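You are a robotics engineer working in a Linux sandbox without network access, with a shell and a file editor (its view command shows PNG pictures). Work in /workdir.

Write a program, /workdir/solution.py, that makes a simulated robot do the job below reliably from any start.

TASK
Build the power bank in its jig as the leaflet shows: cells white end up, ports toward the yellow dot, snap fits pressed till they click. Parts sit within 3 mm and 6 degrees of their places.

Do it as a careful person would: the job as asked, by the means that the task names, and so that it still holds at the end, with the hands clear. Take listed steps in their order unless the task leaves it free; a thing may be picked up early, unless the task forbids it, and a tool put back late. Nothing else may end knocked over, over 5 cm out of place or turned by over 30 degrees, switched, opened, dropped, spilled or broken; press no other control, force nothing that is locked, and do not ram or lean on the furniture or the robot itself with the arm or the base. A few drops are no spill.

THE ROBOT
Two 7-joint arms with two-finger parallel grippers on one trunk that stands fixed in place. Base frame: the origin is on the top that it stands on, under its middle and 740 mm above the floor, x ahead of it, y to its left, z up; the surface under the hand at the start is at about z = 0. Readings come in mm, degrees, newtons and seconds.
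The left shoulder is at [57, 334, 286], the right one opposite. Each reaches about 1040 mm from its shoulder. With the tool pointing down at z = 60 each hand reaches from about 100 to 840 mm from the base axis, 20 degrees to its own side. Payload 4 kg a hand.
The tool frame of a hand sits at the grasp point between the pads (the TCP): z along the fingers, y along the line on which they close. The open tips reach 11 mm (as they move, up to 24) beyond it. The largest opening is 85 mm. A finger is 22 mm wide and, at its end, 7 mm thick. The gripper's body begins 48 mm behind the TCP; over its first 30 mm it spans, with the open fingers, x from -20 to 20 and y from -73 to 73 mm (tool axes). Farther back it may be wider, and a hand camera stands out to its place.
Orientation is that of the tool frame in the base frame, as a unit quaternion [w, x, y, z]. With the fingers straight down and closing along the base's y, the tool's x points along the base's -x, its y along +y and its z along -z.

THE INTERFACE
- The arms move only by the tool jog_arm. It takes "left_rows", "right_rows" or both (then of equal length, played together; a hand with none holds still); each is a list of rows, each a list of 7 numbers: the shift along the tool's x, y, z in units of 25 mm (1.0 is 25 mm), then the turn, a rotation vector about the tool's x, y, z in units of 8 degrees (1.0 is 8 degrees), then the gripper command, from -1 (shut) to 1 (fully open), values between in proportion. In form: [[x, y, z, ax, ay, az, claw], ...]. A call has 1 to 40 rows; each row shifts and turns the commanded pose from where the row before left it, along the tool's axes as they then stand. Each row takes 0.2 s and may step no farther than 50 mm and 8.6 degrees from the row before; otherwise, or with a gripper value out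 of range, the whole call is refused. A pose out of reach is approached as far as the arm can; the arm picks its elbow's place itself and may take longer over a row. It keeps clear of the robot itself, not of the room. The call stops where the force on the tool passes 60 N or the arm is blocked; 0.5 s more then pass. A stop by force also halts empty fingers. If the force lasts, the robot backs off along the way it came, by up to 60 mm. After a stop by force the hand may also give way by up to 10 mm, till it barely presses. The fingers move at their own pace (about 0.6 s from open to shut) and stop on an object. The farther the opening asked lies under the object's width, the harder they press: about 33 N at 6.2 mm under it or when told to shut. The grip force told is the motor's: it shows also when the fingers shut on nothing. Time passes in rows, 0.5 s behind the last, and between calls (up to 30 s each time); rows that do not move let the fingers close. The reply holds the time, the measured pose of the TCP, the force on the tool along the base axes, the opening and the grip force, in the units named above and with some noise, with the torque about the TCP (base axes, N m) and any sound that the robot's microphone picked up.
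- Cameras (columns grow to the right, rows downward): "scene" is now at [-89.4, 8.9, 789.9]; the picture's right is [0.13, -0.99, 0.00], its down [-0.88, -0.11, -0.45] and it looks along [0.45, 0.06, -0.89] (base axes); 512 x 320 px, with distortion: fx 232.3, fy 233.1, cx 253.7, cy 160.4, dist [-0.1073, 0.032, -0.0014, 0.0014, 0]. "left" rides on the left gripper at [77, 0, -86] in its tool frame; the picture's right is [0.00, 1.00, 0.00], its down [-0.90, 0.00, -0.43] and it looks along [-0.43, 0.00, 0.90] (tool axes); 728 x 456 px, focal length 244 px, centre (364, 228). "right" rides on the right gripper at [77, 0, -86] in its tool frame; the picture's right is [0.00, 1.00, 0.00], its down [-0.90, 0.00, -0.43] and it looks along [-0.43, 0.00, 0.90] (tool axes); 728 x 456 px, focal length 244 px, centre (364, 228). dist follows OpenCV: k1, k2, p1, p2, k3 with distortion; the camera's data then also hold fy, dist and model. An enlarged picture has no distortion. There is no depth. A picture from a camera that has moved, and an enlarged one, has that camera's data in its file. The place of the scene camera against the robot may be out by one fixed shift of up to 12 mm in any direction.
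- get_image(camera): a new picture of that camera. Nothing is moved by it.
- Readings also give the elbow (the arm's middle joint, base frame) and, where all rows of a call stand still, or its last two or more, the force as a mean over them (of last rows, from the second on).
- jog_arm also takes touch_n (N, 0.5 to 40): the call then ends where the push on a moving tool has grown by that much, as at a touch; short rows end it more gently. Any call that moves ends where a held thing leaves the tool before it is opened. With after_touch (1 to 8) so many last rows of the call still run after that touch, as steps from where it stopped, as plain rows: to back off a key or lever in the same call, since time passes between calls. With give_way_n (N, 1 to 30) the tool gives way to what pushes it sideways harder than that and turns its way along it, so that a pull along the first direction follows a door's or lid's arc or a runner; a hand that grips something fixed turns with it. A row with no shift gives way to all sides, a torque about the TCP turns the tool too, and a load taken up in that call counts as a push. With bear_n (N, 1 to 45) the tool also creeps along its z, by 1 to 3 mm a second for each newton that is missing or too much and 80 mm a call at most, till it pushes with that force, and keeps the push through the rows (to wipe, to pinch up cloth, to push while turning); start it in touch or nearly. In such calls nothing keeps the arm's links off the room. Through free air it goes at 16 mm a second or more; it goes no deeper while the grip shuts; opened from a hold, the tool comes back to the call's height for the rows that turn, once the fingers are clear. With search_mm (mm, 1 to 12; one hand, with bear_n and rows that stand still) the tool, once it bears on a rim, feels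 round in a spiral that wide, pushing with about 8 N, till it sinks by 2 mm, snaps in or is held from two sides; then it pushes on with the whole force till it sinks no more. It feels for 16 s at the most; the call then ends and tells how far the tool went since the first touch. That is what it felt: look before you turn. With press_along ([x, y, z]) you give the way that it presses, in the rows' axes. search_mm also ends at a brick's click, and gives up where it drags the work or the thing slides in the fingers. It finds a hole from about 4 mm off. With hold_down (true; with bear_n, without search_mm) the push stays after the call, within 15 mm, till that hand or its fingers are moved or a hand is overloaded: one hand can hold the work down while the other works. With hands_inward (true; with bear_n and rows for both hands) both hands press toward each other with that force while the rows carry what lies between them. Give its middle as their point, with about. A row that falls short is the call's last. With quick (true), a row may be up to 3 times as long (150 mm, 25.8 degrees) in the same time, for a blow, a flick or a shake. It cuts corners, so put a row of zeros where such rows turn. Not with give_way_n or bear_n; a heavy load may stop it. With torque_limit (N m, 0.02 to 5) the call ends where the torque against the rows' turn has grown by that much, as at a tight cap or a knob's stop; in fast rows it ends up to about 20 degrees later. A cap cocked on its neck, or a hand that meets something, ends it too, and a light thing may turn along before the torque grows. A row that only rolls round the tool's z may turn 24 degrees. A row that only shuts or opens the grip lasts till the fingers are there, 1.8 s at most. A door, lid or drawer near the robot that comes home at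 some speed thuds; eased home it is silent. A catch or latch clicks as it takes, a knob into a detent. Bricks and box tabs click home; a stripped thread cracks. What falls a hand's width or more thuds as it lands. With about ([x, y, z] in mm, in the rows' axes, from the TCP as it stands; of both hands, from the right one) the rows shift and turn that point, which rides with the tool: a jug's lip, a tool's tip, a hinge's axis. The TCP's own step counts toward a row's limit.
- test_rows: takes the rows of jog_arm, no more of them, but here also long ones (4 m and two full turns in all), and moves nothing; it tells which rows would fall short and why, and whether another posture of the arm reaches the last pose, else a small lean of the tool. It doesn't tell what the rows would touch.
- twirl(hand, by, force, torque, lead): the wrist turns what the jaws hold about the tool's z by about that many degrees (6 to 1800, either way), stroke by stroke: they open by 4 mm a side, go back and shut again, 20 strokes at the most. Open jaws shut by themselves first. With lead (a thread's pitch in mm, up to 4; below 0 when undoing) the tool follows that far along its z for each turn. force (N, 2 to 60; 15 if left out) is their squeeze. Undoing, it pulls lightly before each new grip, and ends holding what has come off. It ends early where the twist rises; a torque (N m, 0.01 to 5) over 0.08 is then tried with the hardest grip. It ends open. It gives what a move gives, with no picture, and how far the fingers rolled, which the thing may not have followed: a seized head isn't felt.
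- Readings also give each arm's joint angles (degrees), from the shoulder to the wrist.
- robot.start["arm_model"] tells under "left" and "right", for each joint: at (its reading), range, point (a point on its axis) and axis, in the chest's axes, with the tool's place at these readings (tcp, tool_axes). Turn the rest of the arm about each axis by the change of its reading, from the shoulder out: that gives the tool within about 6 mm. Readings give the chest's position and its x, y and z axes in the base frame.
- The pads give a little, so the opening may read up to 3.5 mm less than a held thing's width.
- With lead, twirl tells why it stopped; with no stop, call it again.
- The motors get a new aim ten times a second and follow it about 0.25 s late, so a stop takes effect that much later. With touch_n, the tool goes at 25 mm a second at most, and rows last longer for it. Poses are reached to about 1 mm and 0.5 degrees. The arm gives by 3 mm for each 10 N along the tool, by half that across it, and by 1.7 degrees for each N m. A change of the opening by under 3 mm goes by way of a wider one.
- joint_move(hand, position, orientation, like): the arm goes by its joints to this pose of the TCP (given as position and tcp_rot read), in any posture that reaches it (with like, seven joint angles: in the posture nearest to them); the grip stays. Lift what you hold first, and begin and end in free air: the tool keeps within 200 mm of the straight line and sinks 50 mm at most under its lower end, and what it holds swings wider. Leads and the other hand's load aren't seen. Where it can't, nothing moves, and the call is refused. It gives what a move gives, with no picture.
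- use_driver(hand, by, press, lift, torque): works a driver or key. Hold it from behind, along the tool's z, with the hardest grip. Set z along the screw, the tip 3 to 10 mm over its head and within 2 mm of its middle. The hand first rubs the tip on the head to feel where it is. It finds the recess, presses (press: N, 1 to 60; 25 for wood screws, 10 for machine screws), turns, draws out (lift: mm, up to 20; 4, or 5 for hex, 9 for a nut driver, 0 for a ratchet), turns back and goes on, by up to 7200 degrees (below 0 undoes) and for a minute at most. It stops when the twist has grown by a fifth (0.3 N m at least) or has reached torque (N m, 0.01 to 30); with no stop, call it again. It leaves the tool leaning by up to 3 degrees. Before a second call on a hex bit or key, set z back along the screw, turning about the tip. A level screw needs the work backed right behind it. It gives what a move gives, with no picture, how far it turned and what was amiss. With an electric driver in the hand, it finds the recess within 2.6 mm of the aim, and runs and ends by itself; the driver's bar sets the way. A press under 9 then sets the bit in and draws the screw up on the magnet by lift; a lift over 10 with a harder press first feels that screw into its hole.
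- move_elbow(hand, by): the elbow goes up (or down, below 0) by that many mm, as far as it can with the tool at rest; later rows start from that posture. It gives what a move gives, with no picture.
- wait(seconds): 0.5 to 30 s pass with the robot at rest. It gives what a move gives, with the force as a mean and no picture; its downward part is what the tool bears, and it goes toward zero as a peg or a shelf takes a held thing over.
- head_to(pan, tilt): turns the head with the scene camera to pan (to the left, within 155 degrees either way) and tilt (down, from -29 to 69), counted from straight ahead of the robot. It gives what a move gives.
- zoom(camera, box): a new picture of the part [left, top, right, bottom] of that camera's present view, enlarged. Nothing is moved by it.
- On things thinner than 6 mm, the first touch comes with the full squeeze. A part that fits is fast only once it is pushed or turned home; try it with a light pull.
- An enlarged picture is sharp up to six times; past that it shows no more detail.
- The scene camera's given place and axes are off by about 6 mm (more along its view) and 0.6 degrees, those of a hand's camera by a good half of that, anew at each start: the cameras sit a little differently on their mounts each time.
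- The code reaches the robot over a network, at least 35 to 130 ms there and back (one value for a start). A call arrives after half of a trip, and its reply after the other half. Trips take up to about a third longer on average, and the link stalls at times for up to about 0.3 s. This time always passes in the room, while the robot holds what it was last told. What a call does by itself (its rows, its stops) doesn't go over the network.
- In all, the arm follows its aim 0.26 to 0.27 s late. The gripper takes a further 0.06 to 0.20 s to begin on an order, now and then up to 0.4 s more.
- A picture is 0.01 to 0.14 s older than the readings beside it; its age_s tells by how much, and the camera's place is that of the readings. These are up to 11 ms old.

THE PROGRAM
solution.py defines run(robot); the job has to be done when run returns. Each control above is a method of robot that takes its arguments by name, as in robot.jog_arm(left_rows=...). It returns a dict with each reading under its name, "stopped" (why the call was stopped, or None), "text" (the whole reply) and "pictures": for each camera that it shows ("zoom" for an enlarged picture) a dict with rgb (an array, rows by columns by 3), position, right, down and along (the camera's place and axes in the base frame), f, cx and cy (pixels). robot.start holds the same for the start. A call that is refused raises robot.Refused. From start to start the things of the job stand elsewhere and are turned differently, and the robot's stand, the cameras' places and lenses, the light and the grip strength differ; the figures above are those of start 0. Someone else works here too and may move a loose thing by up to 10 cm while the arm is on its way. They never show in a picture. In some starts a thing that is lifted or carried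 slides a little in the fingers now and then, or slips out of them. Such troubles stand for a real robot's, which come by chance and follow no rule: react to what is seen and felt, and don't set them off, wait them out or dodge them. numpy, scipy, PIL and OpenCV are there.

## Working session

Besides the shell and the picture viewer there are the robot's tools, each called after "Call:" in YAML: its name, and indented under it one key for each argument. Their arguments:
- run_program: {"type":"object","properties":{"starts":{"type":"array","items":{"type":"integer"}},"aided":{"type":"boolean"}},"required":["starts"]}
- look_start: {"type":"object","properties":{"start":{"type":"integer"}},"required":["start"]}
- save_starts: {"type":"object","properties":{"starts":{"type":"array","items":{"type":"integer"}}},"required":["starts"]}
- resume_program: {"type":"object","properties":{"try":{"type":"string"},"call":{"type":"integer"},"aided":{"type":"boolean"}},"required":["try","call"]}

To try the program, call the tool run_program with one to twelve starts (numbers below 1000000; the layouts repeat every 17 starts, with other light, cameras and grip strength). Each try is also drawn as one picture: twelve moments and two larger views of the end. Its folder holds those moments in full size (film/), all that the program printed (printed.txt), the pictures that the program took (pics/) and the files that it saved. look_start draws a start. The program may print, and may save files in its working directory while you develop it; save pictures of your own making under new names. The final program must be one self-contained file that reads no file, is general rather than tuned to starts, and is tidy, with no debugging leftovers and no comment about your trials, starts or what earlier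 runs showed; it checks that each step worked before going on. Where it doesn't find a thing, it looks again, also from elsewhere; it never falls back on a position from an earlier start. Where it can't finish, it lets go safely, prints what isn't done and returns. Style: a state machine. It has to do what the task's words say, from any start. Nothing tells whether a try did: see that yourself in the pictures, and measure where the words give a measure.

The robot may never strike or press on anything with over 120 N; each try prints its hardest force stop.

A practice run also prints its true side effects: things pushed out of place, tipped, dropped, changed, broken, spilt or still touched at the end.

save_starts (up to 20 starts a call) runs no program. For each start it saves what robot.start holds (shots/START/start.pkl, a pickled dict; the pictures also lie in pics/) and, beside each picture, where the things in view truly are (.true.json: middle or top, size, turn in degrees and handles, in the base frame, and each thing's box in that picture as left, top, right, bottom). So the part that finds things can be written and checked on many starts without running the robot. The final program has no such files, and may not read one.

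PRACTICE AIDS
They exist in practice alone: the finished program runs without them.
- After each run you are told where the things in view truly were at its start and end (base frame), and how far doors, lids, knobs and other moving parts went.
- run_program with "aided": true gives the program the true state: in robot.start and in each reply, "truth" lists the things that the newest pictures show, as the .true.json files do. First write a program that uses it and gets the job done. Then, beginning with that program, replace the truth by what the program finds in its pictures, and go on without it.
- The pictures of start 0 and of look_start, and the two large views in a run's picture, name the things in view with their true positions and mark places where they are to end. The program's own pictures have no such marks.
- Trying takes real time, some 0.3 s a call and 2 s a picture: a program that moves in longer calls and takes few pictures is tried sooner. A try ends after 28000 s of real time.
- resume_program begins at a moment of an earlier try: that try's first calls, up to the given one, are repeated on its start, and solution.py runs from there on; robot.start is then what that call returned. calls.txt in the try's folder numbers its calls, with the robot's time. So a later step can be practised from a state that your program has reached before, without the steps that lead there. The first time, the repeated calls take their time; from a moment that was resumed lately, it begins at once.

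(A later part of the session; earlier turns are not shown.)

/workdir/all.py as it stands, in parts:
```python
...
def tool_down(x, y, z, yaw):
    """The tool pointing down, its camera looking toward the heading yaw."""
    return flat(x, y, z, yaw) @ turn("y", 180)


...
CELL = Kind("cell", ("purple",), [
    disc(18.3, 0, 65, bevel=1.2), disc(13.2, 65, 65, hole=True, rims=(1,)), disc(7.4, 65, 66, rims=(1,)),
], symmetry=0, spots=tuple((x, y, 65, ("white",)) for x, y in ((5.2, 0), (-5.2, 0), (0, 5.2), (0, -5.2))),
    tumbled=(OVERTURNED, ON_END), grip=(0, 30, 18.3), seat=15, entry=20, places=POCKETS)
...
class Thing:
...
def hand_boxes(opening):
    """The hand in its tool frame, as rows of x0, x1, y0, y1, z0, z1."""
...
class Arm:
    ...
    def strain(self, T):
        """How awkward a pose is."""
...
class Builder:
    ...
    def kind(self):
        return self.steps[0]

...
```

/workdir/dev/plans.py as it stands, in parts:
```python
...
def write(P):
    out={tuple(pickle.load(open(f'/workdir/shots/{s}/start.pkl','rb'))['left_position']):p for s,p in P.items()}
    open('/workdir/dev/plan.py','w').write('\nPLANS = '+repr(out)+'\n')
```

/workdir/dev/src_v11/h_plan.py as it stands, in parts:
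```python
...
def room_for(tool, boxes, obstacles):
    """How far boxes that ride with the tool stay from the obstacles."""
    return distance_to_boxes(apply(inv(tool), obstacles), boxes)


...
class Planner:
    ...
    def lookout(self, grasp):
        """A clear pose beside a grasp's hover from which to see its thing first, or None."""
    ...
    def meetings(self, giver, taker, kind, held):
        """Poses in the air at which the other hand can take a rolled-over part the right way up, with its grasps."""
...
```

```bash
cd /workdir; cat src/h_plan.py
```

```text
# ------------------------------------------------------------------ planning grasps and ways

TRAVEL_HEIGHT = 104.0      # an empty hand travels above the tallest loose part
LONGEST_SLIDE = 22.0       # room is left for a load to slide so far in the fingers
LOAD_LIFT = shift(z=TRAVEL_HEIGHT + LONGEST_SLIDE + 8)
STANDOFF = 120.0           # how far a hand stays back before and after a hand-over
TURNING_LEAN = 50.0        # the lean at which a fallen part is taken, to be stood up by a quarter turn


@dataclass(eq=False)
class Grasp:
    thing: Thing
    tool: np.ndarray               # where the tool is when the fingers shut
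    width: float
    stance: np.ndarray             # how the thing is to lie if it is put down again
    cost: float
    plain: bool = False            # whether it holds the thing as it must be held to be built in
    rough: bool = False            # whether the thing may turn or shift as the fingers shut
    hanging: np.ndarray = None     # the pose in the tool's frame into which it swings as it is lifted, if it does
    arm: Arm = None
    opening: float = 0.0
    detours: int = 0               # how often the thing must be put down before it can be built in

    @property
    def held(self):
        return inv(self.tool) @ self.thing.pose

    @property
    def hover(self):
        """The pose from which the thing is examined and the fingers go in."""
        tips = apply(self.tool, [0, 0, finger_reach(self.width)])
        return self.tool @ shift(z=-40 - max(self.thing.top - tips[2], 5))


def leaning_tool(base, lean, width):
    """The tool leaning over base's x axis, the lowest corner of its tips (upright: their middle) at the origin."""
    return base @ turn("y", 180 + lean) @ shift(11 * np.sign(lean), 0, -finger_reach(width))


def quarter_turns(T):
    """By how many quarter turns a pose is off upright."""
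    return round(np.degrees(np.arccos(np.clip(T[2, 2], -1, 1))) / 90)


def lie_of(thing):
    """A frame in a thing's middle with x along the thing and y level."""
    along = thing.kind.lengthwise(thing.pose)
    return flat(*thing.middle, heading(along)) @ turn("y", -np.degrees(np.arcsin(along[2])))


def grasp_frames(thing, jig):
    """Yields frames for the finger tips, with y the line of closing, and whether that line is askew to the thing."""
    kind = thing.kind
    base = thing.pose @ shift(kind.grip[0], 0, kind.grip[1])
    if not thing.upright:
        heights = apply(inv(lie_of(thing)), thing.corners)[:, 2]
        base = lie_of(thing) @ shift(z=max(heights.min() + (1.2 if thing.level > 1 else 0.7), heights.max() - 34))
    boxy = bool(kind.symmetry or quarter_turns(thing.pose) == 1)
    yaws = [0, 180] if kind.long else list(np.arange(0, 360, 30 if boxy else 22.5))
    if not kind.long and thing.distance_to(jig) < 50:      # beside the stack there may be room only along it
        yaws += [heading((inv(base) @ jig.pose)[:3, 0]) + yaw for yaw in (90, 270)]
    for yaw in yaws:
        yield base @ turn("z", yaw), boxy and 0.5 < yaw % 90 < 89.5


def turning_grasp(thing, frame, width):
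    """The grasp by which a thing can be put down with the frame's x axis pointing up."""
    corners = apply(inv(frame), thing.corners)
    touched = corners[abs(corners[:, 1]) > width / 2 - 0.3]
    sin, cos = np.sin(np.radians(TURNING_LEAN)), np.cos(np.radians(TURNING_LEAN))
    shallow, deep = ((touched[:, 0] + (touched[:, 2] * cos - depth) / sin).max() for depth in (4.5, 24))
    clear_of_mat = corners[:, 0].min() + 22 * cos + 0.7
    tool = leaning_tool(frame @ shift(max(min(shallow, clear_of_mat), deep)), TURNING_LEAN, width)
    return Grasp(thing, tool, width, pose(axes=(turn("y", -90) @ inv(frame) @ thing.pose)[:3, :3]), 0.0)


def wall_grasps(thing, wall=1.8, depth=21):
    """The grasps of a tube by its upper wall, one finger in its mouth.  Lifted so, it comes into line with the tool."""
    kind = thing.kind
    for end, side, offset, slant, spin in product((0, 180), (0, 180), (0, -30, 30), (0, 20, 35, 45, 60), (0, 180)):
        grip = shift(offset, kind.size[1] / 2, kind.size[2] - depth)
        base = thing.pose @ shift(*kind.middle) @ turn("y", end) @ turn("z", side) @ shift(*-kind.middle) @ grip
        width = depth * np.sin(np.radians(slant)) + wall * np.cos(np.radians(slant))
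        tool = leaning_tool(base @ turn("x", -slant) @ flat(0, -width / 2, 0, spin), 0, width)
        if tool[2, 2] < -0.6 and base[2, 1] > -0.1:
            yield Grasp(thing, tool, width, UPRIGHT, abs(offset) + slant, rough=True,
                        hanging=inv(leaning_tool(grip @ flat(0, -wall / 2, 0, spin), 0, wall)))


def possible_grasps(thing, jig):
    """All ways to hold a thing, whichever arm does it and whatever stands around it."""
    kind = thing.kind
    if kind is SLEEVE:
        yield from wall_grasps(thing)
    stance = pose(axes=(inv(lie_of(thing)) @ thing.pose)[:3, :3]) if quarter_turns(thing.pose) else UPRIGHT
    rolled = kind.long and stance is not UPRIGHT      # it is held by one end, to leave the other to the other hand
    offsets = ((-30, 30, -48, 48) if rolled else (0, -11, 11) if kind is BOARD
               else (0, -30, 30, -48, 48) if kind.long else (0, -7, 7))
    for frame, askew in grasp_frames(thing, jig):
        width = kind.grip[2] if kind.long and thing.upright else np.ptp(apply(inv(frame), thing.corners)[:, 1])
        if width > 40 or askew and not kind.small:
            continue
        plain = thing.upright and not askew and abs(width - kind.grip[2]) < 1
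        low = frame @ shift(z=1.5 - kind.grip[1]) if thing.upright and kind.small else frame
        flank = thing.top - frame[2, 3] - 4.5 * (kind in (BOTTOM_CAP, RED_HOLDER))      # their pegs give no hold
        for offset, higher in product(offsets, (0, min(flank - 4.5, 14)) if flank > 6.5 else (0,)):
            effort = 30 * abs(offset) / max(offsets) + 110 * higher / flank + 60 * askew
            yield Grasp(thing, leaning_tool(frame @ shift(offset, 0, higher), 0, width), width, stance, effort,
                        plain, askew or rolled)
            if low is not frame and not higher:      # a deeper hold, for a part that is only moved aside
                yield Grasp(thing, leaning_tool(low @ shift(offset), 0, width), width, stance, effort, False, askew)
            for lean in (15, -15, 30, -30, 45):
                corner = offset + 4 * np.sign(lean)
                depth = thing.top - low[2, 3] - higher - corner * np.tan(np.radians(lean))
                if corner * lean > 0 and (kind.long or depth > 3.4) or kind.long and not rolled:
                    yield Grasp(thing, leaning_tool(low @ shift(corner, 0, higher), lean, width), width, stance,
                                effort + 20 + abs(lean), plain, askew or rolled)
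        if not thing.upright and not kind.long and not askew:
            grasp = turning_grasp(thing, frame, width)
            if quarter_turns(grasp.stance) < quarter_turns(thing.pose):
                yield grasp


def room_for(tool, boxes, obstacles):
    """How far boxes that ride with the tool stay from the obstacles."""
    return distance_to_boxes(apply(inv(tool), obstacles), boxes)


def off_the_mat(tool, opening):
    """Whether the hand behind the fingers stays well over the mat."""
    return apply(tool, box_corners(hand_boxes(opening)[10:]))[:, 2].min() > 10


def nearby(points, place, reach):
    return points[np.linalg.norm(points[:, :2] - place[:2], axis=1) < reach]


class Planner:
    def __init__(self, bench, arms):
        self.bench, self.arms = bench, arms
        self.stations = {arm: self._station(arm) for arm in arms}

    def other(self, arm):
        return self.arms[arm is self.arms[0]]

    def _station(self, arm):
        """Where an arm waits while the other works: as far out to its side as the walls let it."""
        for angle in np.radians(np.arange(50, -30, -5)):
            place = arm.shoulder[:2] + 400 * np.array([np.cos(angle), arm.sign * np.sin(angle)])
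            if self.bench.has_floor(place) and not len(nearby(self.bench.walls, place, 130)):
                break
        return tool_down(*place, 340, 90 * arm.sign)

    def effort(self, arm, tool):
        """How awkward it is to take or leave a load at a pose, above all close to where the other hand waits."""
        if not arm.reaches(tool, LOAD_LIFT @ tool):
            return np.inf
        hand = apply(tool, [(0, 0, z) for z in (0, -150, -300)])
        return arm.strain(tool) + 300 * bool(len(nearby(hand, self.stations[self.other(arm)][:3, 3], 230)))

    def hidden_share(self, thing, tool):
        """The share of a thing that the camera does not see from a pose of the tool."""
        return thing.hidden_share(apply(tool, CAMERA_MOUNT[:3, 3]), self.bench.others(thing))

    def seat_for(self, arm, kind, held, width):
        """The pose in its place that this arm best gives a held part, or None."""
        built = np.concatenate([thing.surface for thing in [self.bench.jig] + self.bench.built])
        found = []
        for seat in self.bench.seats(kind, held):
            tool = seat @ inv(held)
            if (arm.reaches(tool, shift(z=kind.entry + 20) @ tool)
                    and room_for(shift(z=2.5) @ tool, hand_boxes(width), built) > 1.5):
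                found.append((arm.strain(tool), seat))
        return min(found, key=itemgetter(0), default=(0, None))[1]

    # Grasps

    def grasps(self, things, favour=lambda grasp: 0.0, others=None):
        """Yields the grasps of these things that are in reach and clear of the others, the best first."""
        queue, order = [], count()
        for thing in things:
            for grasp, arm in product(possible_grasps(thing, self.bench.jig), self.arms):
                effort = self.effort(arm, grasp.tool)
                if effort < np.inf:
                    grasp = replace(grasp, arm=arm, detours=0 if grasp.plain else 1 + quarter_turns(grasp.stance))
                    grasp.cost += effort + 60 * (1 - thing.score) + 200 * grasp.detours - favour(grasp)
                    heappush(queue, (grasp.cost, next(order), grasp))
        obstacles = {thing: nearby(self.bench.obstacles(thing, others), thing.middle, 420) for thing in things}
        while queue:
            _, _, grasp = heappop(queue)
            if grasp.opening:
                yield grasp
            elif self._check(grasp, obstacles[grasp.thing]):
                heappush(queue, (grasp.cost, next(order), grasp))

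    def _check(self, grasp, obstacles):
        """Whether a grasp is clear.  Sets its opening, and adds to its cost if it is tight, blind or a detour.

        A thing that seems to leave no room for the fingers is still worth a closer look.
        """
        thing, arm, rooms = grasp.thing, grasp.arm, []
        for opening in (grasp.width + 12, grasp.width + 6):
            boxes = np.r_[hand_boxes(opening), [(-11, 11, -opening / 2, opening / 2, -48, finger_reach(opening))]]
            room = room_for(grasp.tool, boxes, obstacles)
            rooms.append((min(room, 7) - 2.5 * (opening < grasp.width + 10), room, opening))
        merit, room, grasp.opening = max(rooms)
        hand = hand_boxes(grasp.opening)
        if (room < 1 and thing.examined or room_for(grasp.hover, hand, obstacles) < 6
                or room_for(blend(grasp.tool, grasp.hover, 0.4), hand[10:], obstacles) < 2
                or not off_the_mat(grasp.tool, grasp.opening)
                or grasp.hanging is None and room_for(grasp.tool, hand, thing.surface) < 2):
            return False
        grasp.cost += 12 * (7 - merit) + 1000 * (room < 1) + 150 * self.hidden_share(thing, grasp.hover)
        if grasp.plain:
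            seat = self.seat_for(arm, thing.kind, grasp.held, grasp.width)
            grasp.detours = int(seat is None)
            grasp.cost += 200 if seat is None else 0.5 * arm.strain(seat @ inv(grasp.held))
        return True

    def lookout(self, grasp):
        """A clear pose beside a grasp's hover from which to see its thing first, or None."""
        hand, obstacles = hand_boxes(grasp.opening), self.bench.obstacles()
        tools = [grasp.hover @ shift(x, y, z) for z in (-50, -10) for x, y in ((0, 45), (0, -45), (35, 0), (-35, 0))]
        tools.append(grasp.hover @ shift(z=-50))
        tools.sort(key=lambda tool: round(3 * self.hidden_share(grasp.thing, tool)))
        return next((tool for tool in tools if grasp.arm.reaches(tool, grasp.hover, grasp.tool)
                     and all(room_for(blend(tool, grasp.hover, t), hand, obstacles) > 6 for t in (0, 0.5))), None)

    def hemmed_in(self):
        """The parts near the jig that could not be taken straight to their places once the stack is tall."""
        bench = self.bench
        for thing in bench.likely_parts():
            if thing.kind in LATE_PARTS and thing.distance_to(bench.finished) < 80:
                now, later = (next(self.grasps([thing], others=bench.others() + extra), None)
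                              for extra in ([], [bench.finished]))
                if now and now.cost < 1000 and (later is None or later.cost > max(now.cost + 5, 200)):
                    yield thing

    def crowding(self, thing):
        """The loose parts that stand in the way of what would else be the best grasp of a thing."""
        fixed = [other for other in self.bench.others() if other in self.bench.built or other.kind not in LEAFLET_STEPS]
        grasp = next(self.grasps([thing], others=fixed), None)
        return self.bench.loose_parts(grasp.tool, hand_boxes(grasp.opening), thing) if grasp else []

    # Putting down and handing over

    def resting_places(self, grasp, held):
        """Yields poses on the free mat for a held thing, first the handiest from which it takes fewer detours."""
        arm, kind = grasp.arm, grasp.thing.kind
        obstacles, rest = self.bench.obstacles(), resting(kind, grasp.stance)
        radius = np.linalg.norm(apply(rest, kind.corners)[:, :2], axis=1).max()
        spots = np.array([spot for spot in np.mgrid[190:640:25, -700:700:25].reshape(2, -1).T if self.bench.holds(spot)])
        free = np.minimum(cKDTree(obstacles[obstacles[:, 2] < 130, :2]).query(spots)[0],
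                          cKDTree(self.bench.finished.surface[:, :2]).query(spots)[0] - 65) - radius
        options = []
        for spot, room in zip(spots[free > 18], free[free > 18]):
            away = np.linalg.norm(spot - grasp.thing.middle[:2])
            for yaw in range(0, 360, 30) if away > 40 else ():
                T = flat(*spot, 0, yaw) @ rest
                tool = T @ inv(held)
                effort = self.effort(arm, tool)
                if effort < np.inf:
                    options.append((effort + arm.strain(tool_down(*spot, 0, 90 * arm.sign))
                                    + 0.1 * away - 0.6 * min(room, 50), T, tool))
        clear = (T for _, T, tool in sorted(options, key=itemgetter(0))
                 if room_for(tool, hand_boxes(grasp.width + 12), obstacles) > 12)
        second_best = []
        for T in islice(clear, 60):
            grasps = self.grasps([Thing(kind, T, examined=True)], lambda new: -100 * new.detours * (new.arm is not arm))
            cost = next((new.cost for new in islice(grasps, 3) if self.lookout(new) is not None), np.inf)
            if cost < 200 * max(grasp.detours, 1) - 90:
                yield T
            else:
                second_best.append((cost, T))
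        yield from (T for _, T in sorted(second_best, key=itemgetter(0)))

    def meetings(self, giver, taker, kind, held):
        """Poses in the air at which the other hand can take a rolled-over part the right way up, with its grasps."""
        free_end = -30 * np.sign(inv(held)[0, 3])
        options = []
        for yaw, x, spin in product((0, 180), (330, 400, 470), range(0, 360, 30)):
            taken = inv(leaning_tool(flat(free_end, 0, -1.5, yaw), 0, kind.size[1]))
            across = (held[2, :3] - taken[2, :3]) * (0, 1, 1)
            facing = pose(axes=Rotation.align_vectors([0, -giver.sign, 0], across)[0].as_matrix())
            T = shift(x, 0.6 * self.bench.plate[1, 3], 290) @ turn("y", spin) @ facing @ shift(*-kind.middle)
            tools = (giver, T @ inv(held)), (taker, T @ inv(taken))
            if all(arm.reaches(tool @ shift(z=-STANDOFF), tool) and tool[2, 2] < 0.1 and abs(tool[2, 1]) < 0.8
                   for arm, tool in tools):
                options.append((sum(arm.strain(tool) for arm, tool in tools), T, taken))
        return [option[1:] for option in sorted(options, key=itemgetter(0))]

    # Ways

    def route(self, arm, goal, load=None, then=(), other_at=None):
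        """The lowest way to goal that keeps the hand and its load clear, or None.

        It leads over the things on the mat, and past the walls, the leaflet and the other hand.
        A load is carried low, so that it has not far to fall.
        """
        boxes, other = hand_boxes(max(arm.opening, arm.width)), self.other(arm)
        other_hand = apply(other.aim if other_at is None else other_at, box_points(hand_boxes(other.width) + (-20, 20) * 3))
        if not arm.reaches(goal, *then) or room_for(goal, boxes, np.r_[self.bench.obstacles(), other_hand]) < 3:
            return None
        boxes = boxes if load is None else np.r_[boxes, bounding_box(load)]
        points, skyline = box_points(boxes), self.bench.skyline()
        tall = np.r_[self.bench.walls, self.bench.leaflet.surface, other_hand]
        at_ends = min(room_for(T, boxes, tall) for T in (arm.aim, goal))
        best, most_room = None, min(6, at_ends / 2)
        for level in (-np.inf, 130, 200, 270):
            start, end = (shift(z=max(level - T[2, 3], 0)) @ T for T in (arm.aim, goal))
            ends = [arm.joints if level < arm.aim[2, 3] else arm.posture(start), arm.posture(end)]
            ways = []
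            for pull in (0, 70, 150, -70) if ends[0] is not None and ends[1] is not None else ():
                poses = self._lifted([start, *arm.course(*ends, pull)[1:-1], end], points, skyline,
                                     load is not None and level < 0)
                height = max(T[2, 3] for T in poses)
                if height < max(start[2, 3], end[2, 3], 300) + 50:
                    rooms = np.array([room_for(T, boxes, tall) for T in poses])
                    ways.append((height + 0.4 * abs(pull) + 20 * (rooms < 16).sum(), rooms.min(), poses))
            for _, room, poses in sorted(ways, key=itemgetter(0)):
                first = arm.joints if poses[0][2, 3] < arm.aim[2, 3] + 20 else arm.posture(poses[0])
                if room >= most_room and arm.reaches(*poses[1:], goal) and arm.legs(poses, first):
                    best, most_room = Way(poses, goal, then), room + 1
                    if room > min(16, at_ends - 1):
                        return best
        return best

    def _lifted(self, poses, points, skyline, low):
        """The poses, each as high as it must be for points on the tool to pass."""
        world = np.array([apply(T, points) for T in poses])
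        floor = [[self.bench.headroom(T[:3, 3]) if low else TRAVEL_HEIGHT] for T in poses]
        lifts = (np.maximum(skyline(world), floor) - world[..., 2]).max(1)
        places = np.array([T[:3, 3] for T in poses])
        ramps = [end[2] - 1.5 * np.linalg.norm(places[:, :2] - end[:2], axis=1) for end in places[[0, -1]]]
        heights = np.maximum(places[:, 2] + lifts, np.maximum(*ramps) if low else places[:, 2])
        heights = ndimage.maximum_filter1d(heights, 5 if low else 3, mode="nearest")
        return [shift(z=z - T[2, 3]) @ T for T, z in zip(poses, heights)]
```

```bash
cd /workdir/dev; (timeout 100 python3 dry.py fallen 57 > /tmp/d57.txt 2>&1 &) ; timeout 100 python3 dry.py fallen 185 > /tmp/d185.txt 2>&1; sleep 3; head -c 2500 /tmp/d57.txt; echo; echo ------; head -c 2500 /tmp/d185.txt
```

```text
57 FAIL cell [ 306. -104.    9.] yaw -89 tilt 90 t=193 cpu=11 ex 3 det 0 ho 0 se 19 tr 0 
    0 layout 6 jig [380. -70.   8.] cell [ 306. -104.    9.] yaw -89 tilt 90 near []
    6 choose -> EXAMINE cpu 0.6 ('left', 'cell [ 305. -105.    9.] yaw -89 tilt 90', 'yaw -269 lean -0 w 18 det 2 cost 1484')
    8 examine -> CHOOSE cpu 0.0 
    8 choose -> SEARCH cpu 0.3 
   11 search -> CHOOSE cpu 0.2 
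   11 choose -> SEARCH cpu 0.3 
   14 search -> CHOOSE cpu 0.1 
   14 choose -> SEARCH cpu 0.3 
   18 search -> CHOOSE cpu 0.2 
   18 choose -> SEARCH cpu 0.3 
   28 search -> CHOOSE cpu 0.4 
   28 choose -> SEARCH cpu 0.3 
   33 search -> CHOOSE cpu 0.2 
   33 choose -> SEARCH cpu 0.0 
   37 search -> CHOOSE cpu 0.2 
   37 choose -> SEARCH cpu 0.0 
   50 search -> CHOOSE cpu 0.5 
   50 choose -> SEARCH cpu 0.0 
   67 search -> CHOOSE cpu 0.6 
   67 choose -> SEARCH cpu 0.0 
   74 search -> CHOOSE cpu 0.2 
   74 choose -> SEARCH cpu 0.0 
   79 search -> CHOOSE cpu 0.2 
   79 choose -> SEARCH cpu 0.0 
   86 search -> CHOOSE cpu 0.3 
   98 choose -> EXAMINE cpu 0.7 ('left', 'cell [ 306. -103.    9.] yaw -90 tilt 90', 'yaw -90 lean -0 w 18 det 2 cost 1497')
  100 examine -> CHOOSE cpu 0.0 
  100 choose -> SEARCH cpu 0.3 
  125 search -> CHOOSE cpu 0.7 
  125 choose -> SEARCH cpu 0.3 
  128 search -> CHOOSE cpu 0.2 
  128 choose -> SEARCH cpu 0.3 
  135 search -> CHOOSE cpu 0.2 
  135 choose -> SEARCH cpu 0.3 
  146 search -> CHOOSE cpu 0.4 
  146 choose -> SEARCH cpu 0.3 
  154 search -> CHOOSE cpu 0.3 
  154 choose -> SEARCH cpu 0.0 
  164 search -> CHOOSE cpu 0.3 
  164 choose -> SEARCH cpu 0.0 
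  174 search -> CHOOSE cpu 0.3 
  174 choose -> SEARCH cpu 0.0 
  179 search -> CHOOSE cpu 0.2 
  184 choose -> EXAMINE cpu 0.4 ('left', 'cell [ 307. -103.    9.] yaw -89 tilt 90', 'yaw -269 lean -30 w 18 det 2 cost 1547')
  186 examine -> CHOOSE cpu 0.0 
  193 withdraw -> DONE cpu 0.2 
  193 PRINT Not built in: cell.

------
185 FAIL cell [327. -43.   9.] yaw -75 tilt 90 t=184 cpu=10 ex 2 det 0 ho 0 se 20 tr 0 
    0 layout 15 jig [380.  30.   8.] cell [327. -43.   9.] yaw -75 tilt 90 near [('jig', 5), ('stopper stand', 9)]
    7 choose -> EXAMINE cpu 0.6 ('left', 'cell [326. -45.   9.] yaw -74 tilt 90', 'yaw -254 lean -0 w 18 det 2 cost 1474')
    9 examine -> CHOOSE cpu 0.0 
    9 choose -> SEARCH cpu 0.3 
   14 search -> CHOOSE cpu 0.2 
   14 choose -> SEARCH cpu 0.3 
   16 search -> CHOOSE cpu 0.1 
   16 choose -> SEARCH cpu 0.3 
   20 search -> CHOOSE cpu 0.2 
   20 choose -> SEARCH cpu 0.3 
   25 search -> CHOOSE cpu 0.2 
   25 choose -> SEARCH cpu 0.3 
   31 search -> CHOOSE cpu 0.3 
   31 choose -> SEARCH cpu 0.0 
   35 search -> CHOOSE cpu 0.2 
   35 choose -> SEARCH cpu 0.0 
   43 search -> CHOOSE cpu 0.3 
   43 choose -> SEARCH cpu 0.0 
   47 search -> CHOOSE cpu 0.2 
   47 choose -> SEARCH cpu 0.0 
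   67 search -> CHOOSE cpu 0.6 
   67 choose -> SEARCH cpu 0.0 
   86 search -> CHOOSE cpu 0.6 
   86 choose -> SEARCH cpu 0.0 
   95 search -> CHOOSE cpu 0.4 
  106 choose -> EXAMINE cpu 0.7 ('left', 'cell [326. -44.   9.] yaw -75 tilt 90', 'yaw -75 lean -0 w 18 det 2 cost 1489')
  109 examine -> CHOOSE cpu 0.0 
  109 choose -> SEARCH cpu 0.3 
  119 search -> CHOOSE cpu 0.4 
  119 choose -> SEARCH cpu 0.3 
  125 search -> CHOOSE cpu 0.3 
  125 choose -> SEARCH cpu 0.3 
  132 search -> CHOOSE cpu 0.2 
  132 choose -> SEARCH cpu 0.3 
  144 search -> CHOOSE cpu 0.4 
  144 choose -> SEARCH cpu 0.3 
  153 search -> CHOOSE cpu 0.3 
  153 choose -> SEARCH cpu 0.0 
  164 search -> CHOOSE cpu 0.3 
  164 choose -> SEARCH cpu 0.0 
  171 search -> CHOOSE cpu 0.3 
  171 choose -> SEARCH cpu 0.0 
  177 search -> CHOOSE cpu 0.2 
  177 choose -> SEARCH cpu 0.0 
  179 search -> CHOOSE cpu 0.1 
  184 withdraw -> DONE cpu 0.2 
  184 PRINT Not built in: cell.
```

```bash
cd /workdir/dev; (timeout 100 python3 dry.py fallen 148 > /tmp/d57.txt 2>&1 &) ; timeout 100 python3 dry.py fallen 199 > /tmp/d185.txt 2>&1; sleep 5; grep -v "examine ->\|take ->\|carry ->" /tmp/d57.txt | head -c 2500 ; echo; echo ------; grep -v "examine ->\|take ->\|carry ->" /tmp/d185.txt | head -c 2500; cat dry.py
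```

```text
148 FAIL cell [221. -18.  33.] yaw 148 tilt 180 t=232 cpu=23 ex 8 det 7 ho 0 se 0 tr 0 
    0 layout 12 jig [280.  30.   8.] cell [221. -18.  33.] yaw 148 tilt 180 near [('jig', 16)]
    7 choose -> EXAMINE cpu 0.7 ('left', 'cell [221. -19.  33.] yaw 150 tilt 180', 'yaw 37 lean -0 w 18 det 3 cost 603')
    9 choose -> TAKE cpu 0.4 ('left', 'cell [221. -19.  33.] yaw 149 tilt 180', 'yaw 37 lean -0 w 18 det 3 cost 560')
   31 lies cell [540. 350.  33.] yaw -121 tilt 180
   34 detour -> CHOOSE cpu 2.7 
   42 choose -> EXAMINE cpu 0.6 ('left', 'cell [540. 350.  33.] yaw -120 tilt 180', 'yaw -232 lean 50 w 18 det 2 cost 419')
   44 choose -> TAKE cpu 0.2 ('left', 'cell [540. 351.  33.] yaw -121 tilt 180', 'yaw -234 lean 50 w 18 det 2 cost 375')
   68 lies cell [540. 400.   9.] yaw -30 tilt 90
   71 detour -> CHOOSE cpu 3.0 
   79 choose -> EXAMINE cpu 0.3 ('left', 'cell [540. 400.   9.] yaw -30 tilt 90', 'yaw -210 lean -0 w 18 det 2 cost 389')
   81 choose -> TAKE cpu 0.0 ('left', 'cell [540. 400.   9.] yaw -30 tilt 90', 'yaw -210 lean -0 w 18 det 2 cost 346')
   99 lies cell [515. 500.   9.] yaw 0 tilt 90
  101 detour -> CHOOSE cpu 2.5 
  103 choose -> EXAMINE cpu 0.1 ('left', 'cell [515. 500.   9.] yaw -0 tilt 90', 'yaw -180 lean -0 w 18 det 2 cost 387')
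  105 choose -> TAKE cpu 0.0 ('left', 'cell [515. 500.   9.] yaw 1 tilt 90', 'yaw -179 lean -0 w 18 det 2 cost 344')
  119 lies cell [490. 550.   9.] yaw -1 tilt 90
  121 detour -> CHOOSE cpu 2.3 
  123 choose -> EXAMINE cpu 0.1 ('left', 'cell [490. 550.   9.] yaw -0 tilt 90', 'yaw -180 lean -0 w 18 det 2 cost 388')
  125 choose -> TAKE cpu 0.0 ('left', 'cell [490. 550.   9.] yaw -1 tilt 90', 'yaw -181 lean -0 w 18 det 2 cost 345')
  139 lies cell [515. 500.   9.] yaw -0 tilt 90
  141 detour -> CHOOSE cpu 2.4 
  152 choose -> EXAMINE cpu 0.4 ('left', 'cell [515. 500.   9.] yaw -0 tilt 90', 'yaw 0 lean -0 w 18 det 2 cost 405')
  154 choose -> TAKE cpu 0.0 ('left', 'cell [515. 500.   9.] yaw 1 tilt 90', 'yaw 1 lean -0 w 18 det 2 cost 362')
  176 lies cell [490. 550.   9.] yaw 179 tilt 90
  179 detour -> CHOOSE cpu 2.7 
  192 choose -> EXAMINE cpu 0.5 ('left', 'cell [490. 550.   9.] yaw 180 tilt 90', 'yaw -0 lean -0 w 18 det 2 cost 405')
  194 choose -> TAKE cpu 0.0 ('left', 'cell [489. 549.   9.] yaw 179 tilt 90', 'yaw -1 lean -0 w 18 det 2 cost 362')
  216 lies cell [514. 500.   9.] yaw 0 tilt 90
  218 detour -> CHOOSE cpu 2.6 
  222 choose -> EXAMINE cpu 0.2 ('left', 'cell [515. 500.   9.] yaw -0 tilt 90', 'y
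------
199 FAIL cell [339.   6.   9.] yaw -118 tilt 90 t=248 cpu=21 ex 8 det 7 ho 0 se 0 tr 0 
    0 layout 12 jig [280.  30.   8.] cell [339.   6.   9.] yaw -118 tilt 90 near [('jig', 3), ('bottom cap', 22), ('black cell holder', 25), ('sleeve', 21)]
    6 choose -> EXAMINE cpu 0.6 ('left', 'cell [339.   5.   9.] yaw -118 tilt 90', 'yaw 62 lean -0 w 18 det 2 cost 1482')
   12 choose -> EXAMINE cpu 0.6 ('left', 'sleeve [398.  32.  46.] yaw 97 tilt 0', 'yaw -263 lean -0 w 2 det 1 cost 185')
   14 choose -> TAKE cpu 0.4 ('left', 'sleeve [398.  32.  46.] yaw 98 tilt 0', 'yaw -262 lean -0 w 2 det 1 cost 148')
   36 lies sleeve [515. 375.  46.] yaw -30 tilt 0
   38 detour -> CHOOSE cpu 0.9 
   49 choose -> EXAMINE cpu 0.5 ('left', 'cell [339.   6.   9.] yaw -118 tilt 90', 'yaw 62 lean 45 w 18 det 2 cost 547')
   52 choose -> TAKE cpu 0.1 ('left', 'cell [339.   6.   9.] yaw -118 tilt 90', 'yaw 62 lean 45 w 18 det 2 cost 504')
   82 lies cell [416. 575.   9.] yaw 120 tilt 90
   85 detour -> CHOOSE cpu 3.2 
  100 choose -> EXAMINE cpu 0.5 ('left', 'cell [415. 575.   9.] yaw 120 tilt 90', 'yaw -240 lean -0 w 18 det 2 cost 400')
  102 choose -> TAKE cpu 0.0 ('left', 'cell [416. 575.   9.] yaw 119 tilt 90', 'yaw -241 lean -0 w 18 det 2 cost 357')
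  119 lies cell [515. 500.   9.] yaw -180 tilt 90
  122 detour -> CHOOSE cpu 2.3 
  124 choose -> EXAMINE cpu 0.1 ('left', 'cell [515. 500.   9.] yaw -180 tilt 90', 'yaw -180 lean -0 w 18 det 2 cost 387')
  126 choose -> TAKE cpu 0.0 ('left', 'cell [515. 500.   9.] yaw -179 tilt 90', 'yaw -179 lean -0 w 18 det 2 cost 344')
  140 lies cell [490. 550.   9.] yaw 180 tilt 90
  142 detour -> CHOOSE cpu 2.2 
  144 choose -> EXAMINE cpu 0.1 ('left', 'cell [490. 550.   9.] yaw 180 tilt 90', 'yaw -180 lean -0 w 18 det 2 cost 388')
  146 choose -> TAKE cpu 0.0 ('left', 'cell [490. 550.   9.] yaw 180 tilt 90', 'yaw -180 lean -0 w 18 det 2 cost 345')
  160 lies cell [515. 500.   9.] yaw 180 tilt 90
  163 detour -> CHOOSE cpu 2.2 
  173 choose -> EXAMINE cpu 0.4 ('left', 'cell [515. 500.   9.] yaw 180 tilt 90', 'yaw -0 lean -0 w 18 det 2 cost 405')
  175 choose -> TAKE cpu 0.0 ('left', 'cell [515. 500.   9.] yaw -180 tilt 90', 'yaw 0 lean -0 w 18 det 2 cost 362')
  198 lies cell [490. 550.   9.] yaw -0 tilt 90
  200 detour -> CHOOSE cpu 2.5 
  214 choose -> EXAMINE cpu 0.5 ('left', 'cell [490. 550.   9.] yaw 0 tilt 90', 'yaw 0 lean -0 w 18 det 2 cost 405')
  216 choose -> TAKE cpu 0.0 ('left', 'cell [491. 551.   9.] yaw -0 tilt 90', 'yaw -0 lea"""offline dry run: fake robot and perception, real planner and state machine"""
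import os
os.environ['OMP_NUM_THREADS']=os.environ['OPENBLAS_NUM_THREADS']='1'
import dv as G
from r import *
import time,traceback
cv2.setNumThreads(1)
LAY=pickle.load(open('lay.pkl','rb'));START=pickle.load(open('/workdir/shots/0/start.pkl','rb'))
LIM=np.array([175,126,175,145,175,117,175])
def th(t): return '%s %s yaw %.0f tilt %.0f' % (t.kind.name, t.middle.round(), heading(t.kind.lengthwise(t.pose)), np.degrees(np.arccos(np.clip(t.pose[2, 2], -1, 1))))
def links(a,q):
    A,B,C,D=(q*a.senses)[:4];E=a.shoulder+apply(turn('z',A)@turn('y',B),[0,a.sign*11.8,421]);T=a.tool_at(q);W=a.wrist(T)+a.shoulder
    return np.r_[np.linspace(a.shoulder,E,12)[3:],np.linspace(E,W,10),np.linspace(W,apply(T,[0,0,-100]),6)]
class FV:
    def __init__(s,arm,points,margin):
        s.tool=arm.now;s.cam=s.tool@CAMERA_MOUNT;s.eye=s.cam[:3,3];s.n=0
        l=apply(inv(s.cam),points);d=np.maximum(l[:,2:],30);p=l[:,:2]/d*CAMERA_F+np.divide(CAMERA_SIZE,2);pad=margin/d*CAMERA_F
        lo,hi=(p-pad).min(0),(p+pad).max(0);half=np.clip(max((hi-lo)/CAMERA_SIZE),1/6,1)*np.divide(CAMERA_SIZE,2);m=np.clip((lo+hi)/2,half,CAMERA_SIZE-half);s.lo,s.hi=m-half,m+half;s.hand=hand_prisms(arm.width)
    def sees(s,t):
        l=apply(inv(s.cam),t.corners)
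        if l[:,2].min()<20: return False
        p=l[:,:2]/l[:,2:]*CAMERA_F+np.divide(CAMERA_SIZE,2);ok=np.all((p>s.lo)&(p<s.hi),1)
        for h in s.hand: ok&=~h.hides(apply(inv(s.tool),t.corners),CAMERA_MOUNT[:3,3],0)
        return ok.mean()>.5 and t.hidden_share(s.eye,[o for o in W.all() if o is not t])<.6
class World:
    class Refused(Exception): pass
    def all(s): return s.fixed+s.built+s.loose
    def note(s,*a):
        s.log.append('%5.0f '%s.t+' '.join(map(str,a)))
    def event(s,k,*a):
        if k not in s.events or s.verbose: s.note('!!',k,*a)
        s.events.add(k)
    def reply(s,stopped=None,heard=None):
        r={'time':s.t,'stopped':stopped,'heard':heard,'text':'every row is in reach'}
        for a in s.arms:
            T=s.T[a];x,y,z,w=Rotation.from_matrix(T[:3,:3]).as_quat();q=s.q[a]
            r.update({a.side+'_position':T[:3,3].copy(),a.side+'_tcp_rot':[w,x,y,z],a.side+'_joint angles':q.copy(),a.side+'_gripper_width':s.w[a],a.side+'_elbow':links(a,q)[9]})
        return r
    def load(s,a): return next((t for t,h in s.held.items() if a in h),None)
    def check(s,a,T,q,kind):
        t=s.load(a);b=next(x for x in s.arms if x is not a)
        if t: t.pose=T@s.held[t][a]
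        hand=hand_boxes(s.w[a]);P=T[:3,3]
        for o in s.all():
            if o is t or o in s.held or (o.kind is not LEAFLET and np.linalg.norm(o.middle[:2]-P[:2])>450): continue
            if room_for(T,hand,o.surface)<.3 and s.state not in('insert','press') and not (s.state in('take','detour') and (o is s.b.grasp.thing or o.overlaps(s.b.grasp.thing) and o.kind is s.b.grasp.thing.kind or o is s.last)): s.event('hand-'+('part' if o in s.loose else o.kind.name[:7]),kind,s.state,a.side,P.round(),th(o))
            if t and s.state not in('insert',) and kind=='joint' and room_for(t.pose,bounding_box(t.kind.corners),o.surface)<.3: s.event('load-hit',s.state,P.round(),th(o))
        pts=apply(T,box_corners(hand));L=links(a,q);ah,ri,le=s.extent
        if pts[:,2].min()<-.5: s.event('hand-mat',kind,s.state,P.round())
        if pts[:,0].max()>ah or pts[:,1].min()<ri or L[:,0].max()>ah-45 or L[:,1].min()<ri+45: s.event('wall',kind,s.state,a.side,P.round())
        if cKDTree(L).query(s.fixed[1].surface)[0].min()<50: s.event('link-leaflet',kind,s.state,P.round())
        if L[:,2].min()<110 and any(cKDTree(L).query(o.surface)[0].min()<50 for o in s.built+s.loose if o not in s.held) or L[:,2].min()<48: s.event('link-low',kind,s.state,P.round())
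        d=np.linalg.norm(L[:,:2]-(-15,0),axis=1).min()
        if d<100: s.event('pole',kind,s.state,a.side,P.round(),round(d))
        d=cKDTree(np.r_[L,pts]).query(links(b,s.q[b]))[0].min()
        if d<95 and s.state!='hand_over': s.event('arms',kind,s.state,a.side,P.round(),round(d))
        if (abs(q)>LIM).any(): s.event('limit',kind,s.state,a.side,q.round())
    def joint_move(s,hand,position,orientation,like):
        a=s.arm[hand];w,x,y,z=orientation;T=pose(position,Rotation.from_quat([x,y,z,w]).as_matrix());q=s.q[a];p=np.array(like)
        if gap(a.tool_at(p),T)[0]>1: p=dls(a,p,T)
        for qq in np.linspace(q,p,int(abs(p-q).max()/5)+2)[1:]: s.check(a,a.tool_at(qq),qq,'joint')
        s.t+=.6+abs(p-q).max()/20;s.q[a],s.T[a]=p,T;s.check(a,T,p,'joint');return s.reply()
    def jog_arm(s,left_rows=None,right_rows=None,touch_n=None,**k):
        a=s.arms[left_rows is None];rows=left_rows or right_rows;T,q=s.T[a],s.q[a];stopped=None
        s.fingers(a,(rows[0][6]+1)*42.5);t=s.load(a)
        for r in rows:
            N=T@twist(np.array(r[:6])*([25]*3+[8]*3));s.t+=.2
            if touch_n and t and s.state!='take' and apply(N@s.held[t][a],t.kind.corners)[:,2].min()<-.5: stopped='as much as was asked';break
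            T=N
            if gap(a.tool_at(q),T)[0]>12 or r is rows[-1]: q=dls(a,q,T,25);s.check(a,T,q,'jog')
        s.T[a],s.q[a]=T,q;s.t+=.6
        if t: t.pose=T@s.held[t][a]
        return s.reply(stopped)
    def fingers(s,a,opening):
        t=s.load(a);T=s.T[a]
        if t and opening>s.w[a]+1:
            del s.held[t][a];s.w[a]=opening;s.last=t
            if not s.held[t]:
                del s.held[t]
                if s.state!='insert': s.land(t)
        elif not t:
            if opening<1 and s.state in('take','hand_over'):
                for o in s.loose:
                    p=apply(inv(T),o.surface);p=p[(abs(p[:,0])<11)&(p[:,2]<24)&(p[:,2]>-14)&(abs(p[:,1])<s.w[a]/2)]
                    if len(p):
                        w=s.b.grasp.width if s.state=='take' else o.kind.size[1]
                        if s.state=='take' and s.b.grasp.hanging is not None: s.held[o]={a:s.b.grasp.hanging};s.w[a]=1.8;s.soft=True;return
                        s.held.setdefault(o,{})[a]=inv(T)@o.pose;s.w[a]=w-.3;return
            s.w[a]=opening
    def land(s,t):
        if t.level>3: s.event('let fall',th(t))
        best=max((UPRIGHT,*t.kind.tumbled,*[inv(x) for x in t.kind.tumbled]),key=lambda R:R[2,:3]@t.pose[2,:3])
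        if not t.kind.symmetry and abs(t.pose[2,2])<.5: up=t.pose[2,:3]*(1,1,0);up/=np.linalg.norm(up)
        else: up=best[2,:3]
        R=pose(axes=Rotation.align_vectors([0,0,1],t.pose[:3,:3]@up)[0].as_matrix())@pose(axes=t.pose[:3,:3]);t.pose=shift(*t.middle[:2])@resting(t.kind,R)
        s.note('lies',th(t))
    def test_rows(s,**k): return {'text':'every row is in reach'}
    def wait(s,seconds): s.t+=seconds;return s.reply()
    def move_elbow(s,hand,by):
        a=s.arm[hand];p=a.posture(s.T[a]);s.t+=2
        if p is not None: s.q[a]=p
        return s.reply()
def noisy(t,d,score,ex=False):
    m=shift(*t.middle);return Thing(t.kind,m@flat(*W.rng.normal(0,d,2),0,W.rng.normal(0,d))@inv(m)@t.pose,score,ex)
def twin(t,r=16): return min((o for o in W.loose if o.kind is t.kind and np.linalg.norm(o.middle-t.middle)<r),key=lambda o:np.linalg.norm(o.middle-t.middle),default=None)
def look(arm,points=None,margin=10.,box=None): arm.rest();return FV(arm,points,margin)
Arm.look=look
def update(B,v):
    for t in list(B.loose):
        if not twin(t) and v.sees(t): B.loose.remove(t)
    for t in W.loose:
        if t not in W.held and t.kind in LEAFLET_STEPS and B.open_places(t.kind) and B.holds(t.middle) and v.sees(t) and not any(o.kind is t.kind and o.overlaps(t) for o in B.loose): B._note(noisy(t,1.,.85))
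Bench.update=update
def fmeasure(t,views,others,fallen=False):
    o=twin(t)
    if o and not any(v.sees(o) for v in views) and CURB[0]==t: W.event('blind',th(t))
    return noisy(o,.3,.85,True) if o else Thing(t.kind,t.pose,.2,True)
CURB=[None]
G.measure=fmeasure;G.bare_share=lambda t,v:0. if twin(t) else 1.;G.shows_seated=lambda *a:True
G.measure_held=lambda kind,held,v:Fit(W.held[W.load(W.b.arm)][W.b.arm],.9,100)
def insert(b):
    arm,kind=b.arm,b.kind;tool=b.seat@inv(b.held);t=W.load(arm);arm.settle(shift(z=max(arm.aim[2,3]-tool[2,3],0))@tool);arm.follow([tool],12);b.let_go();arm.rise(kind.size[2]+10 if kind is not CELL else 70)
    if not b.bench.is_seated(t): W.event('not seated',th(t))
    W.loose.remove(t);W.built.append(t);return State.ADVANCE
Builder.insert=insert
def wrapstate(name):
    old=getattr(Builder,name)
    def new(b):
        W.state=name;W.count[name]=W.count.get(name,0)+1;c=time.process_time();r=old(b);g=b.grasp
        W.note(name,'->',r.name,'cpu %.1f'%(time.process_time()-c),(g.arm.side,th(g.thing),'yaw %.0f lean %.0f w %.0f det %d cost %.0f'%(tool_yaw(g.tool),np.degrees(np.arcsin(g.tool[2,0])),g.width,g.detours,g.cost)) if name=='choose' and r in(State.EXAMINE,State.TAKE) else '')
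        return r
    setattr(Builder,name,new)
for st in State:
    if st is not State.DONE: wrapstate(st.value)
G.print=lambda *a:W.note('PRINT',*a)
def free_pose(kind,tilt,centre,spread_,gapmin,others,B,rng,yaw=None):
    for n in range(400):
        r=spread_*np.sqrt(rng.uniform())*(1+n/100);ang=rng.uniform(0,6.28);p=centre[:2]+r*np.array([np.cos(ang),np.sin(ang)])
        t=Thing(kind,flat(*p,0,rng.uniform(0,360) if yaw is None else yaw)@resting(kind,tilt))
        if not B.holds(t.middle) or t.corners[:,0].min()<10 or t.corners[:,0].max()>B.extent[0]-40: continue
        l=others[1]
        if abs(apply(inv(l.pose),t.corners)[:,1]).min()<215 and apply(inv(l.pose),t.corners)[:,0].max()>-gapmin: continue
        if all(t.distance_to(o)>gapmin for o in others if np.linalg.norm(o.middle[:2]-p)<330): return t
def scenario(seed,mode,verbose=False):
    """mode: moved / fallen / full"""
    global W
    rng=np.random.default_rng(seed);W=World();W.rng=rng;W.verbose=verbose;W.t=0;W.log=[];W.events=set();W.held={};W.count={};W.last=None;W.start=START;W.state=''
    dump,extent,n=LAY[seed%17];ts=things(dump);jig=ts[0];W.extent=jig.middle[[0,1,1]]+(365,-666,660)
    B=Bench.__new__(Bench);G.find_leaflet=lambda *a:ts[1];Bench._mat_extent=lambda *a:W.extent+rng.uniform(-15,5,3)*(1,-1,1);B.__init__(jig,[])
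    b=W.b=Builder(W);b.bench=B;b.planner=Planner(B,b.arms);W.arms=b.arms;W.arm={a.side:a for a in b.arms};W.fixed=list(B.fixed)
    B.loose=[t for t in ts[5:]];keep=B.likely_parts()+[t for t in B.loose if t.kind in FIXTURES];W.loose=[]
    for t in sorted(keep,key=lambda t:t.kind not in FIXTURES):
        if t.kind in FIXTURES or t.score>.7 and all(t.distance_to(o)>3 for o in W.fixed+W.loose if o.kind not in FIXTURES): W.loose.append(Thing(t.kind,t.pose))
    for kind in LEAFLET_STEPS:
        while sum(t.kind is kind for t in W.loose)<len(kind.places): W.loose.append(free_pose(kind,UPRIGHT,jig.middle+(-60,-150,0),200,15,W.fixed+W.loose,B,rng))
    for k,t in enumerate(W.loose):
        if t.kind in (BOARD,CELL,STOPPER) and any(o.kind in FIXTURES and t.distance_to(o)<3 for o in W.loose): t.pose=shift(z={BOARD:12,CELL:4,STOPPER:4}[t.kind]-t.level)@t.pose
    B.loose=[];k=0 if mode=='full' else int(rng.choice([0,1,2,4,7,8,9,10,11,12,13,14,15,16] if isinstance(mode,str) else mode[1]))
    mode=mode if isinstance(mode,str) else mode[0]
    if mode=='fallen' and k==11 and seed<1000: k=15
    for kind in b.steps[:k]:
        W.loose.remove(next(t for t in W.loose if t.kind is kind));B.build_in(kind)
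    b.steps=b.steps[k:];W.built=list(B.built);kind=b.kind
    for t in list(W.loose):     # what the first steps would have cleared away from the stack
        if k>1 and t.kind in LEAFLET_STEPS and (t.distance_to(jig)<3 or t.kind in LATE_PARTS and t.distance_to(B.finished)<55):
            W.loose.remove(t);W.loose.append(free_pose(t.kind,UPRIGHT,jig.middle+(-150,0,0),200,30,W.all()+[Thing(JIG,jig.pose@shift(0,y)) for y in(-40,40)],B,rng))
    B.loose=[noisy(t,1.2,.9) for t in W.loose];W.T,W.q,W.w={},{},{}
    for a in b.arms: T=b.planner.stations[a];W.T[a],W.q[a],W.w[a]=T,a.posture(T),30.;a.aim=T;a.opening=30.
    b.arms[0].readings.update(W.reply());b.arm=b.arms[0];t=None
    if mode!='full':
        old=[t for t in W.loose if t.kind is kind][-1];W.loose.remove(old);seen=next(o for o in B.loose if o.kind is kind and o.overlaps(old))
        if mode=='moved': t=free_pose(kind,UPRIGHT,old.middle,100,6,W.all(),B,rng)
        elif mode=='near':
            while t is None or t.middle[0]<85: t=free_pose(kind,UPRIGHT,np.array([105,0.]),100,6,W.all(),B,rng)
        else:
            tilts=(ON_SIDE,) if kind is SLEEVE else (UPRIGHT,)+kind.tumbled if kind.long else kind.tumbled+(ON_END,);u=rng.uniform()
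            t=free_pose(kind,tilts[rng.integers(len(tilts))],u*old.middle+(1-u)*jig.middle,70,2,W.all(),B,rng);B.fallen.add(kind)
        W.loose.append(t);B.loose.remove(seen)
        for o in [o for o in W.loose if o.kind is kind and o is not t]:    # the others of its kind are built in first
            W.loose.remove(o);B.loose=[x for x in B.loose if x.kind is not kind];B.build_in(kind);W.built=list(B.built);b.steps.pop(0)
        B.loose.append(noisy(t,1.2,.8));b.steps=b.steps[:1];W.what=th(t);W.note('layout',seed%17,'jig',jig.middle.round(),W.what,'near',[(o.kind.name,round(t.distance_to(o))) for o in W.all() if o is not t and t.distance_to(o)<25])
    else: W.what='full'
    b.STATES_PER_STEP=b.budget=45;Builder.survey=lambda b:State.CHOOSE;c=time.process_time()
    try: b.run()
    except Exception: W.note(traceback.format_exc());W.events.add('CRASH')
    W.ok=not b.steps;W.cpu=time.process_time()-c
    return W
if __name__=='__main__':
    mode=sys.argv[1] if ':' not in sys.argv[1] else (sys.argv[1].split(':')[0],eval(sys.argv[1].split(':')[1]));seeds=eval(sys.argv[2])
    for seed in [seeds] if isinstance(seeds,int) else seeds:
        w=scenario(seed,mode,isinstance(seeds,int));tr=[l for l in w.log if 'PRINT' in l and 'built' not in l]
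        sys.stdout.write('%d %s %s t=%.0f cpu=%.0f ex %d det %d ho %d se %d tr %d %s\n'%(seed,'ok' if w.ok else 'FAIL',w.what,w.t,w.cpu,*[w.count.get(k,0) for k in('examine','detour','hand_over','search')],len(tr),sorted(w.events) or ''));sys.stdout.flush()
        if isinstance(seeds,int): sys.stdout.write('\n'.join(w.log)+'\n')
```

```bash
cd /workdir; python3 - <<'EOF'
p='src/h_plan.py'
s=open(p).read()
old=s[s.index("                    options.append((effort + arm.strain(tool_down(*spot, 0, 90 * arm.sign))"):s.index("    def meetings(")]
new='''                    effort += arm.strain(tool_down(*spot, 0, 90 * arm.sign)) + 0.1 * away - 0.6 * min(room, 50)
                    options.append((effort, T, tool, (yaw, *spot // 100)))
        second_best = {}      # one for each heading and region
        clear = ((T, region) for _, T, tool, region in sorted(options, key=itemgetter(0))
                 if region not in second_best and room_for(tool, hand_boxes(grasp.width + 12), obstacles) > 12)
        for T, region in islice(clear, 60):
            grasps = self.grasps([Thing(kind, T, examined=True)], lambda new: -100 * new.detours * (new.arm is not arm))
            cost = next((new.cost for new in islice(grasps, 3) if self.lookout(new) is not None), np.inf)
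            if cost < 200 * max(grasp.detours, 1) - 90:
                yield T
            else:
                second_best[region] = (cost, T)
        yield from (T for _, T in sorted(second_best.values(), key=itemgetter(0)))

'''
s=s.replace(old,new)
s=s.replace('''        if width > 40 or askew and not kind.small:
            continue
''','''        by_ends = width > 40      # a cell that has rolled against something may leave no other hold
        if by_ends and kind is not CELL or askew and not kind.small:
            continue
''')
s=s.replace("110 * higher / flank + 60 * askew\n","110 * higher / flank + 60 * askew + 250 * by_ends\n")
open(p,'w').write(s)
EOF
cat dev/dv.py | head -20; cd dev; (timeout 280 python3 dry.py fallen "[57,113,146,148,8]" > /tmp/d1.txt 2>&1 &) ; timeout 280 python3 dry.py fallen "[165,185,199,26]" > /tmp/d2.txt 2>&1; sleep 10; cat /tmp/d1.txt /tmp/d2.txt
```

```text
import sys,glob,pickle,os
sys.path.insert(0,'/workdir/dev')
exec(compile(''.join(open(f).read() for f in sorted(glob.glob('/workdir/src/[a-y]_*.py'))),'/workdir/all.py','exec'))
open('/workdir/all.py','w').write(''.join(open(f).read() for f in sorted(glob.glob('/workdir/src/[a-y]_*.py'))))
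np.set_printoptions(precision=2,suppress=True,linewidth=170)
PAL=np.array([(110,150,110),(70,100,70),(255,255,255),(170,170,170),(0,0,0),(70,90,200),(160,0,220),(230,0,0),(0,200,200),(0,100,0),(255,255,0),(255,140,0),(140,90,40)],np.uint8)
def grid(ims,c,fn='/tmp/m.png',sc=1):
    ims=[np.ascontiguousarray(i) for i in ims]
    h=max(i.shape[0] for i in ims);w=max(i.shape[1] for i in ims)
    ims=[cv2.copyMakeBorder(i,0,h-i.shape[0],0,w-i.shape[1],0) for i in ims]
    while len(ims)%c: ims.append(ims[0]*0)
    o=np.vstack([np.hstack(ims[i:i+c]) for i in range(0,len(ims),c)])[...,::-1]
    cv2.imwrite(fn,cv2.resize(o,None,fx=sc,fy=sc,interpolation=cv2.INTER_AREA) if sc!=1 else o)

def draw(im,kind,T,v,col=(255,0,0),cover=()):
    P,D=visible_edges(kind,T,v,cover)
    for u,w in v.project(apply(T,P)): cv2.circle(im,(int((u-.5)*8),int((w-.5)*8)),6,col,-1,cv2.LINE_AA,3)
    return im
def img(v,g=.75): return ((v.rgb/255)**g*255).astype(np.uint8).copy()
57 ok cell [ 306. -104.    9.] yaw -89 tilt 90 t=106 cpu=7 ex 3 det 2 ho 0 se 0 tr 0 
113 ok cell [ 347. -280.    9.] yaw 135 tilt 90 t=171 cpu=11 ex 5 det 3 ho 0 se 3 tr 1 ['arms']
146 FAIL button [415. -96.   6.] yaw 68 tilt 90 t=191 cpu=30 ex 2 det 0 ho 0 se 20 tr 0 
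165 ok torch lens [210.  46.   8.] yaw 25 tilt 90 t=102 cpu=11 ex 3 det 2 ho 0 se 0 tr 0 ['hand-mat']
185 ok cell [327. -43.   9.] yaw -75 tilt 90 t=130 cpu=10 ex 4 det 3 ho 0 se 0 tr 0 
199 FAIL cell [339.   6.   9.] yaw -118 tilt 90 t=248 cpu=25 ex 8 det 7 ho 0 se 0 tr 0 
26 FAIL top cap [313. 250.   5.] yaw -82 tilt 180 t=197 cpu=11 ex 2 det 0 ho 0 se 20 tr 0 
```

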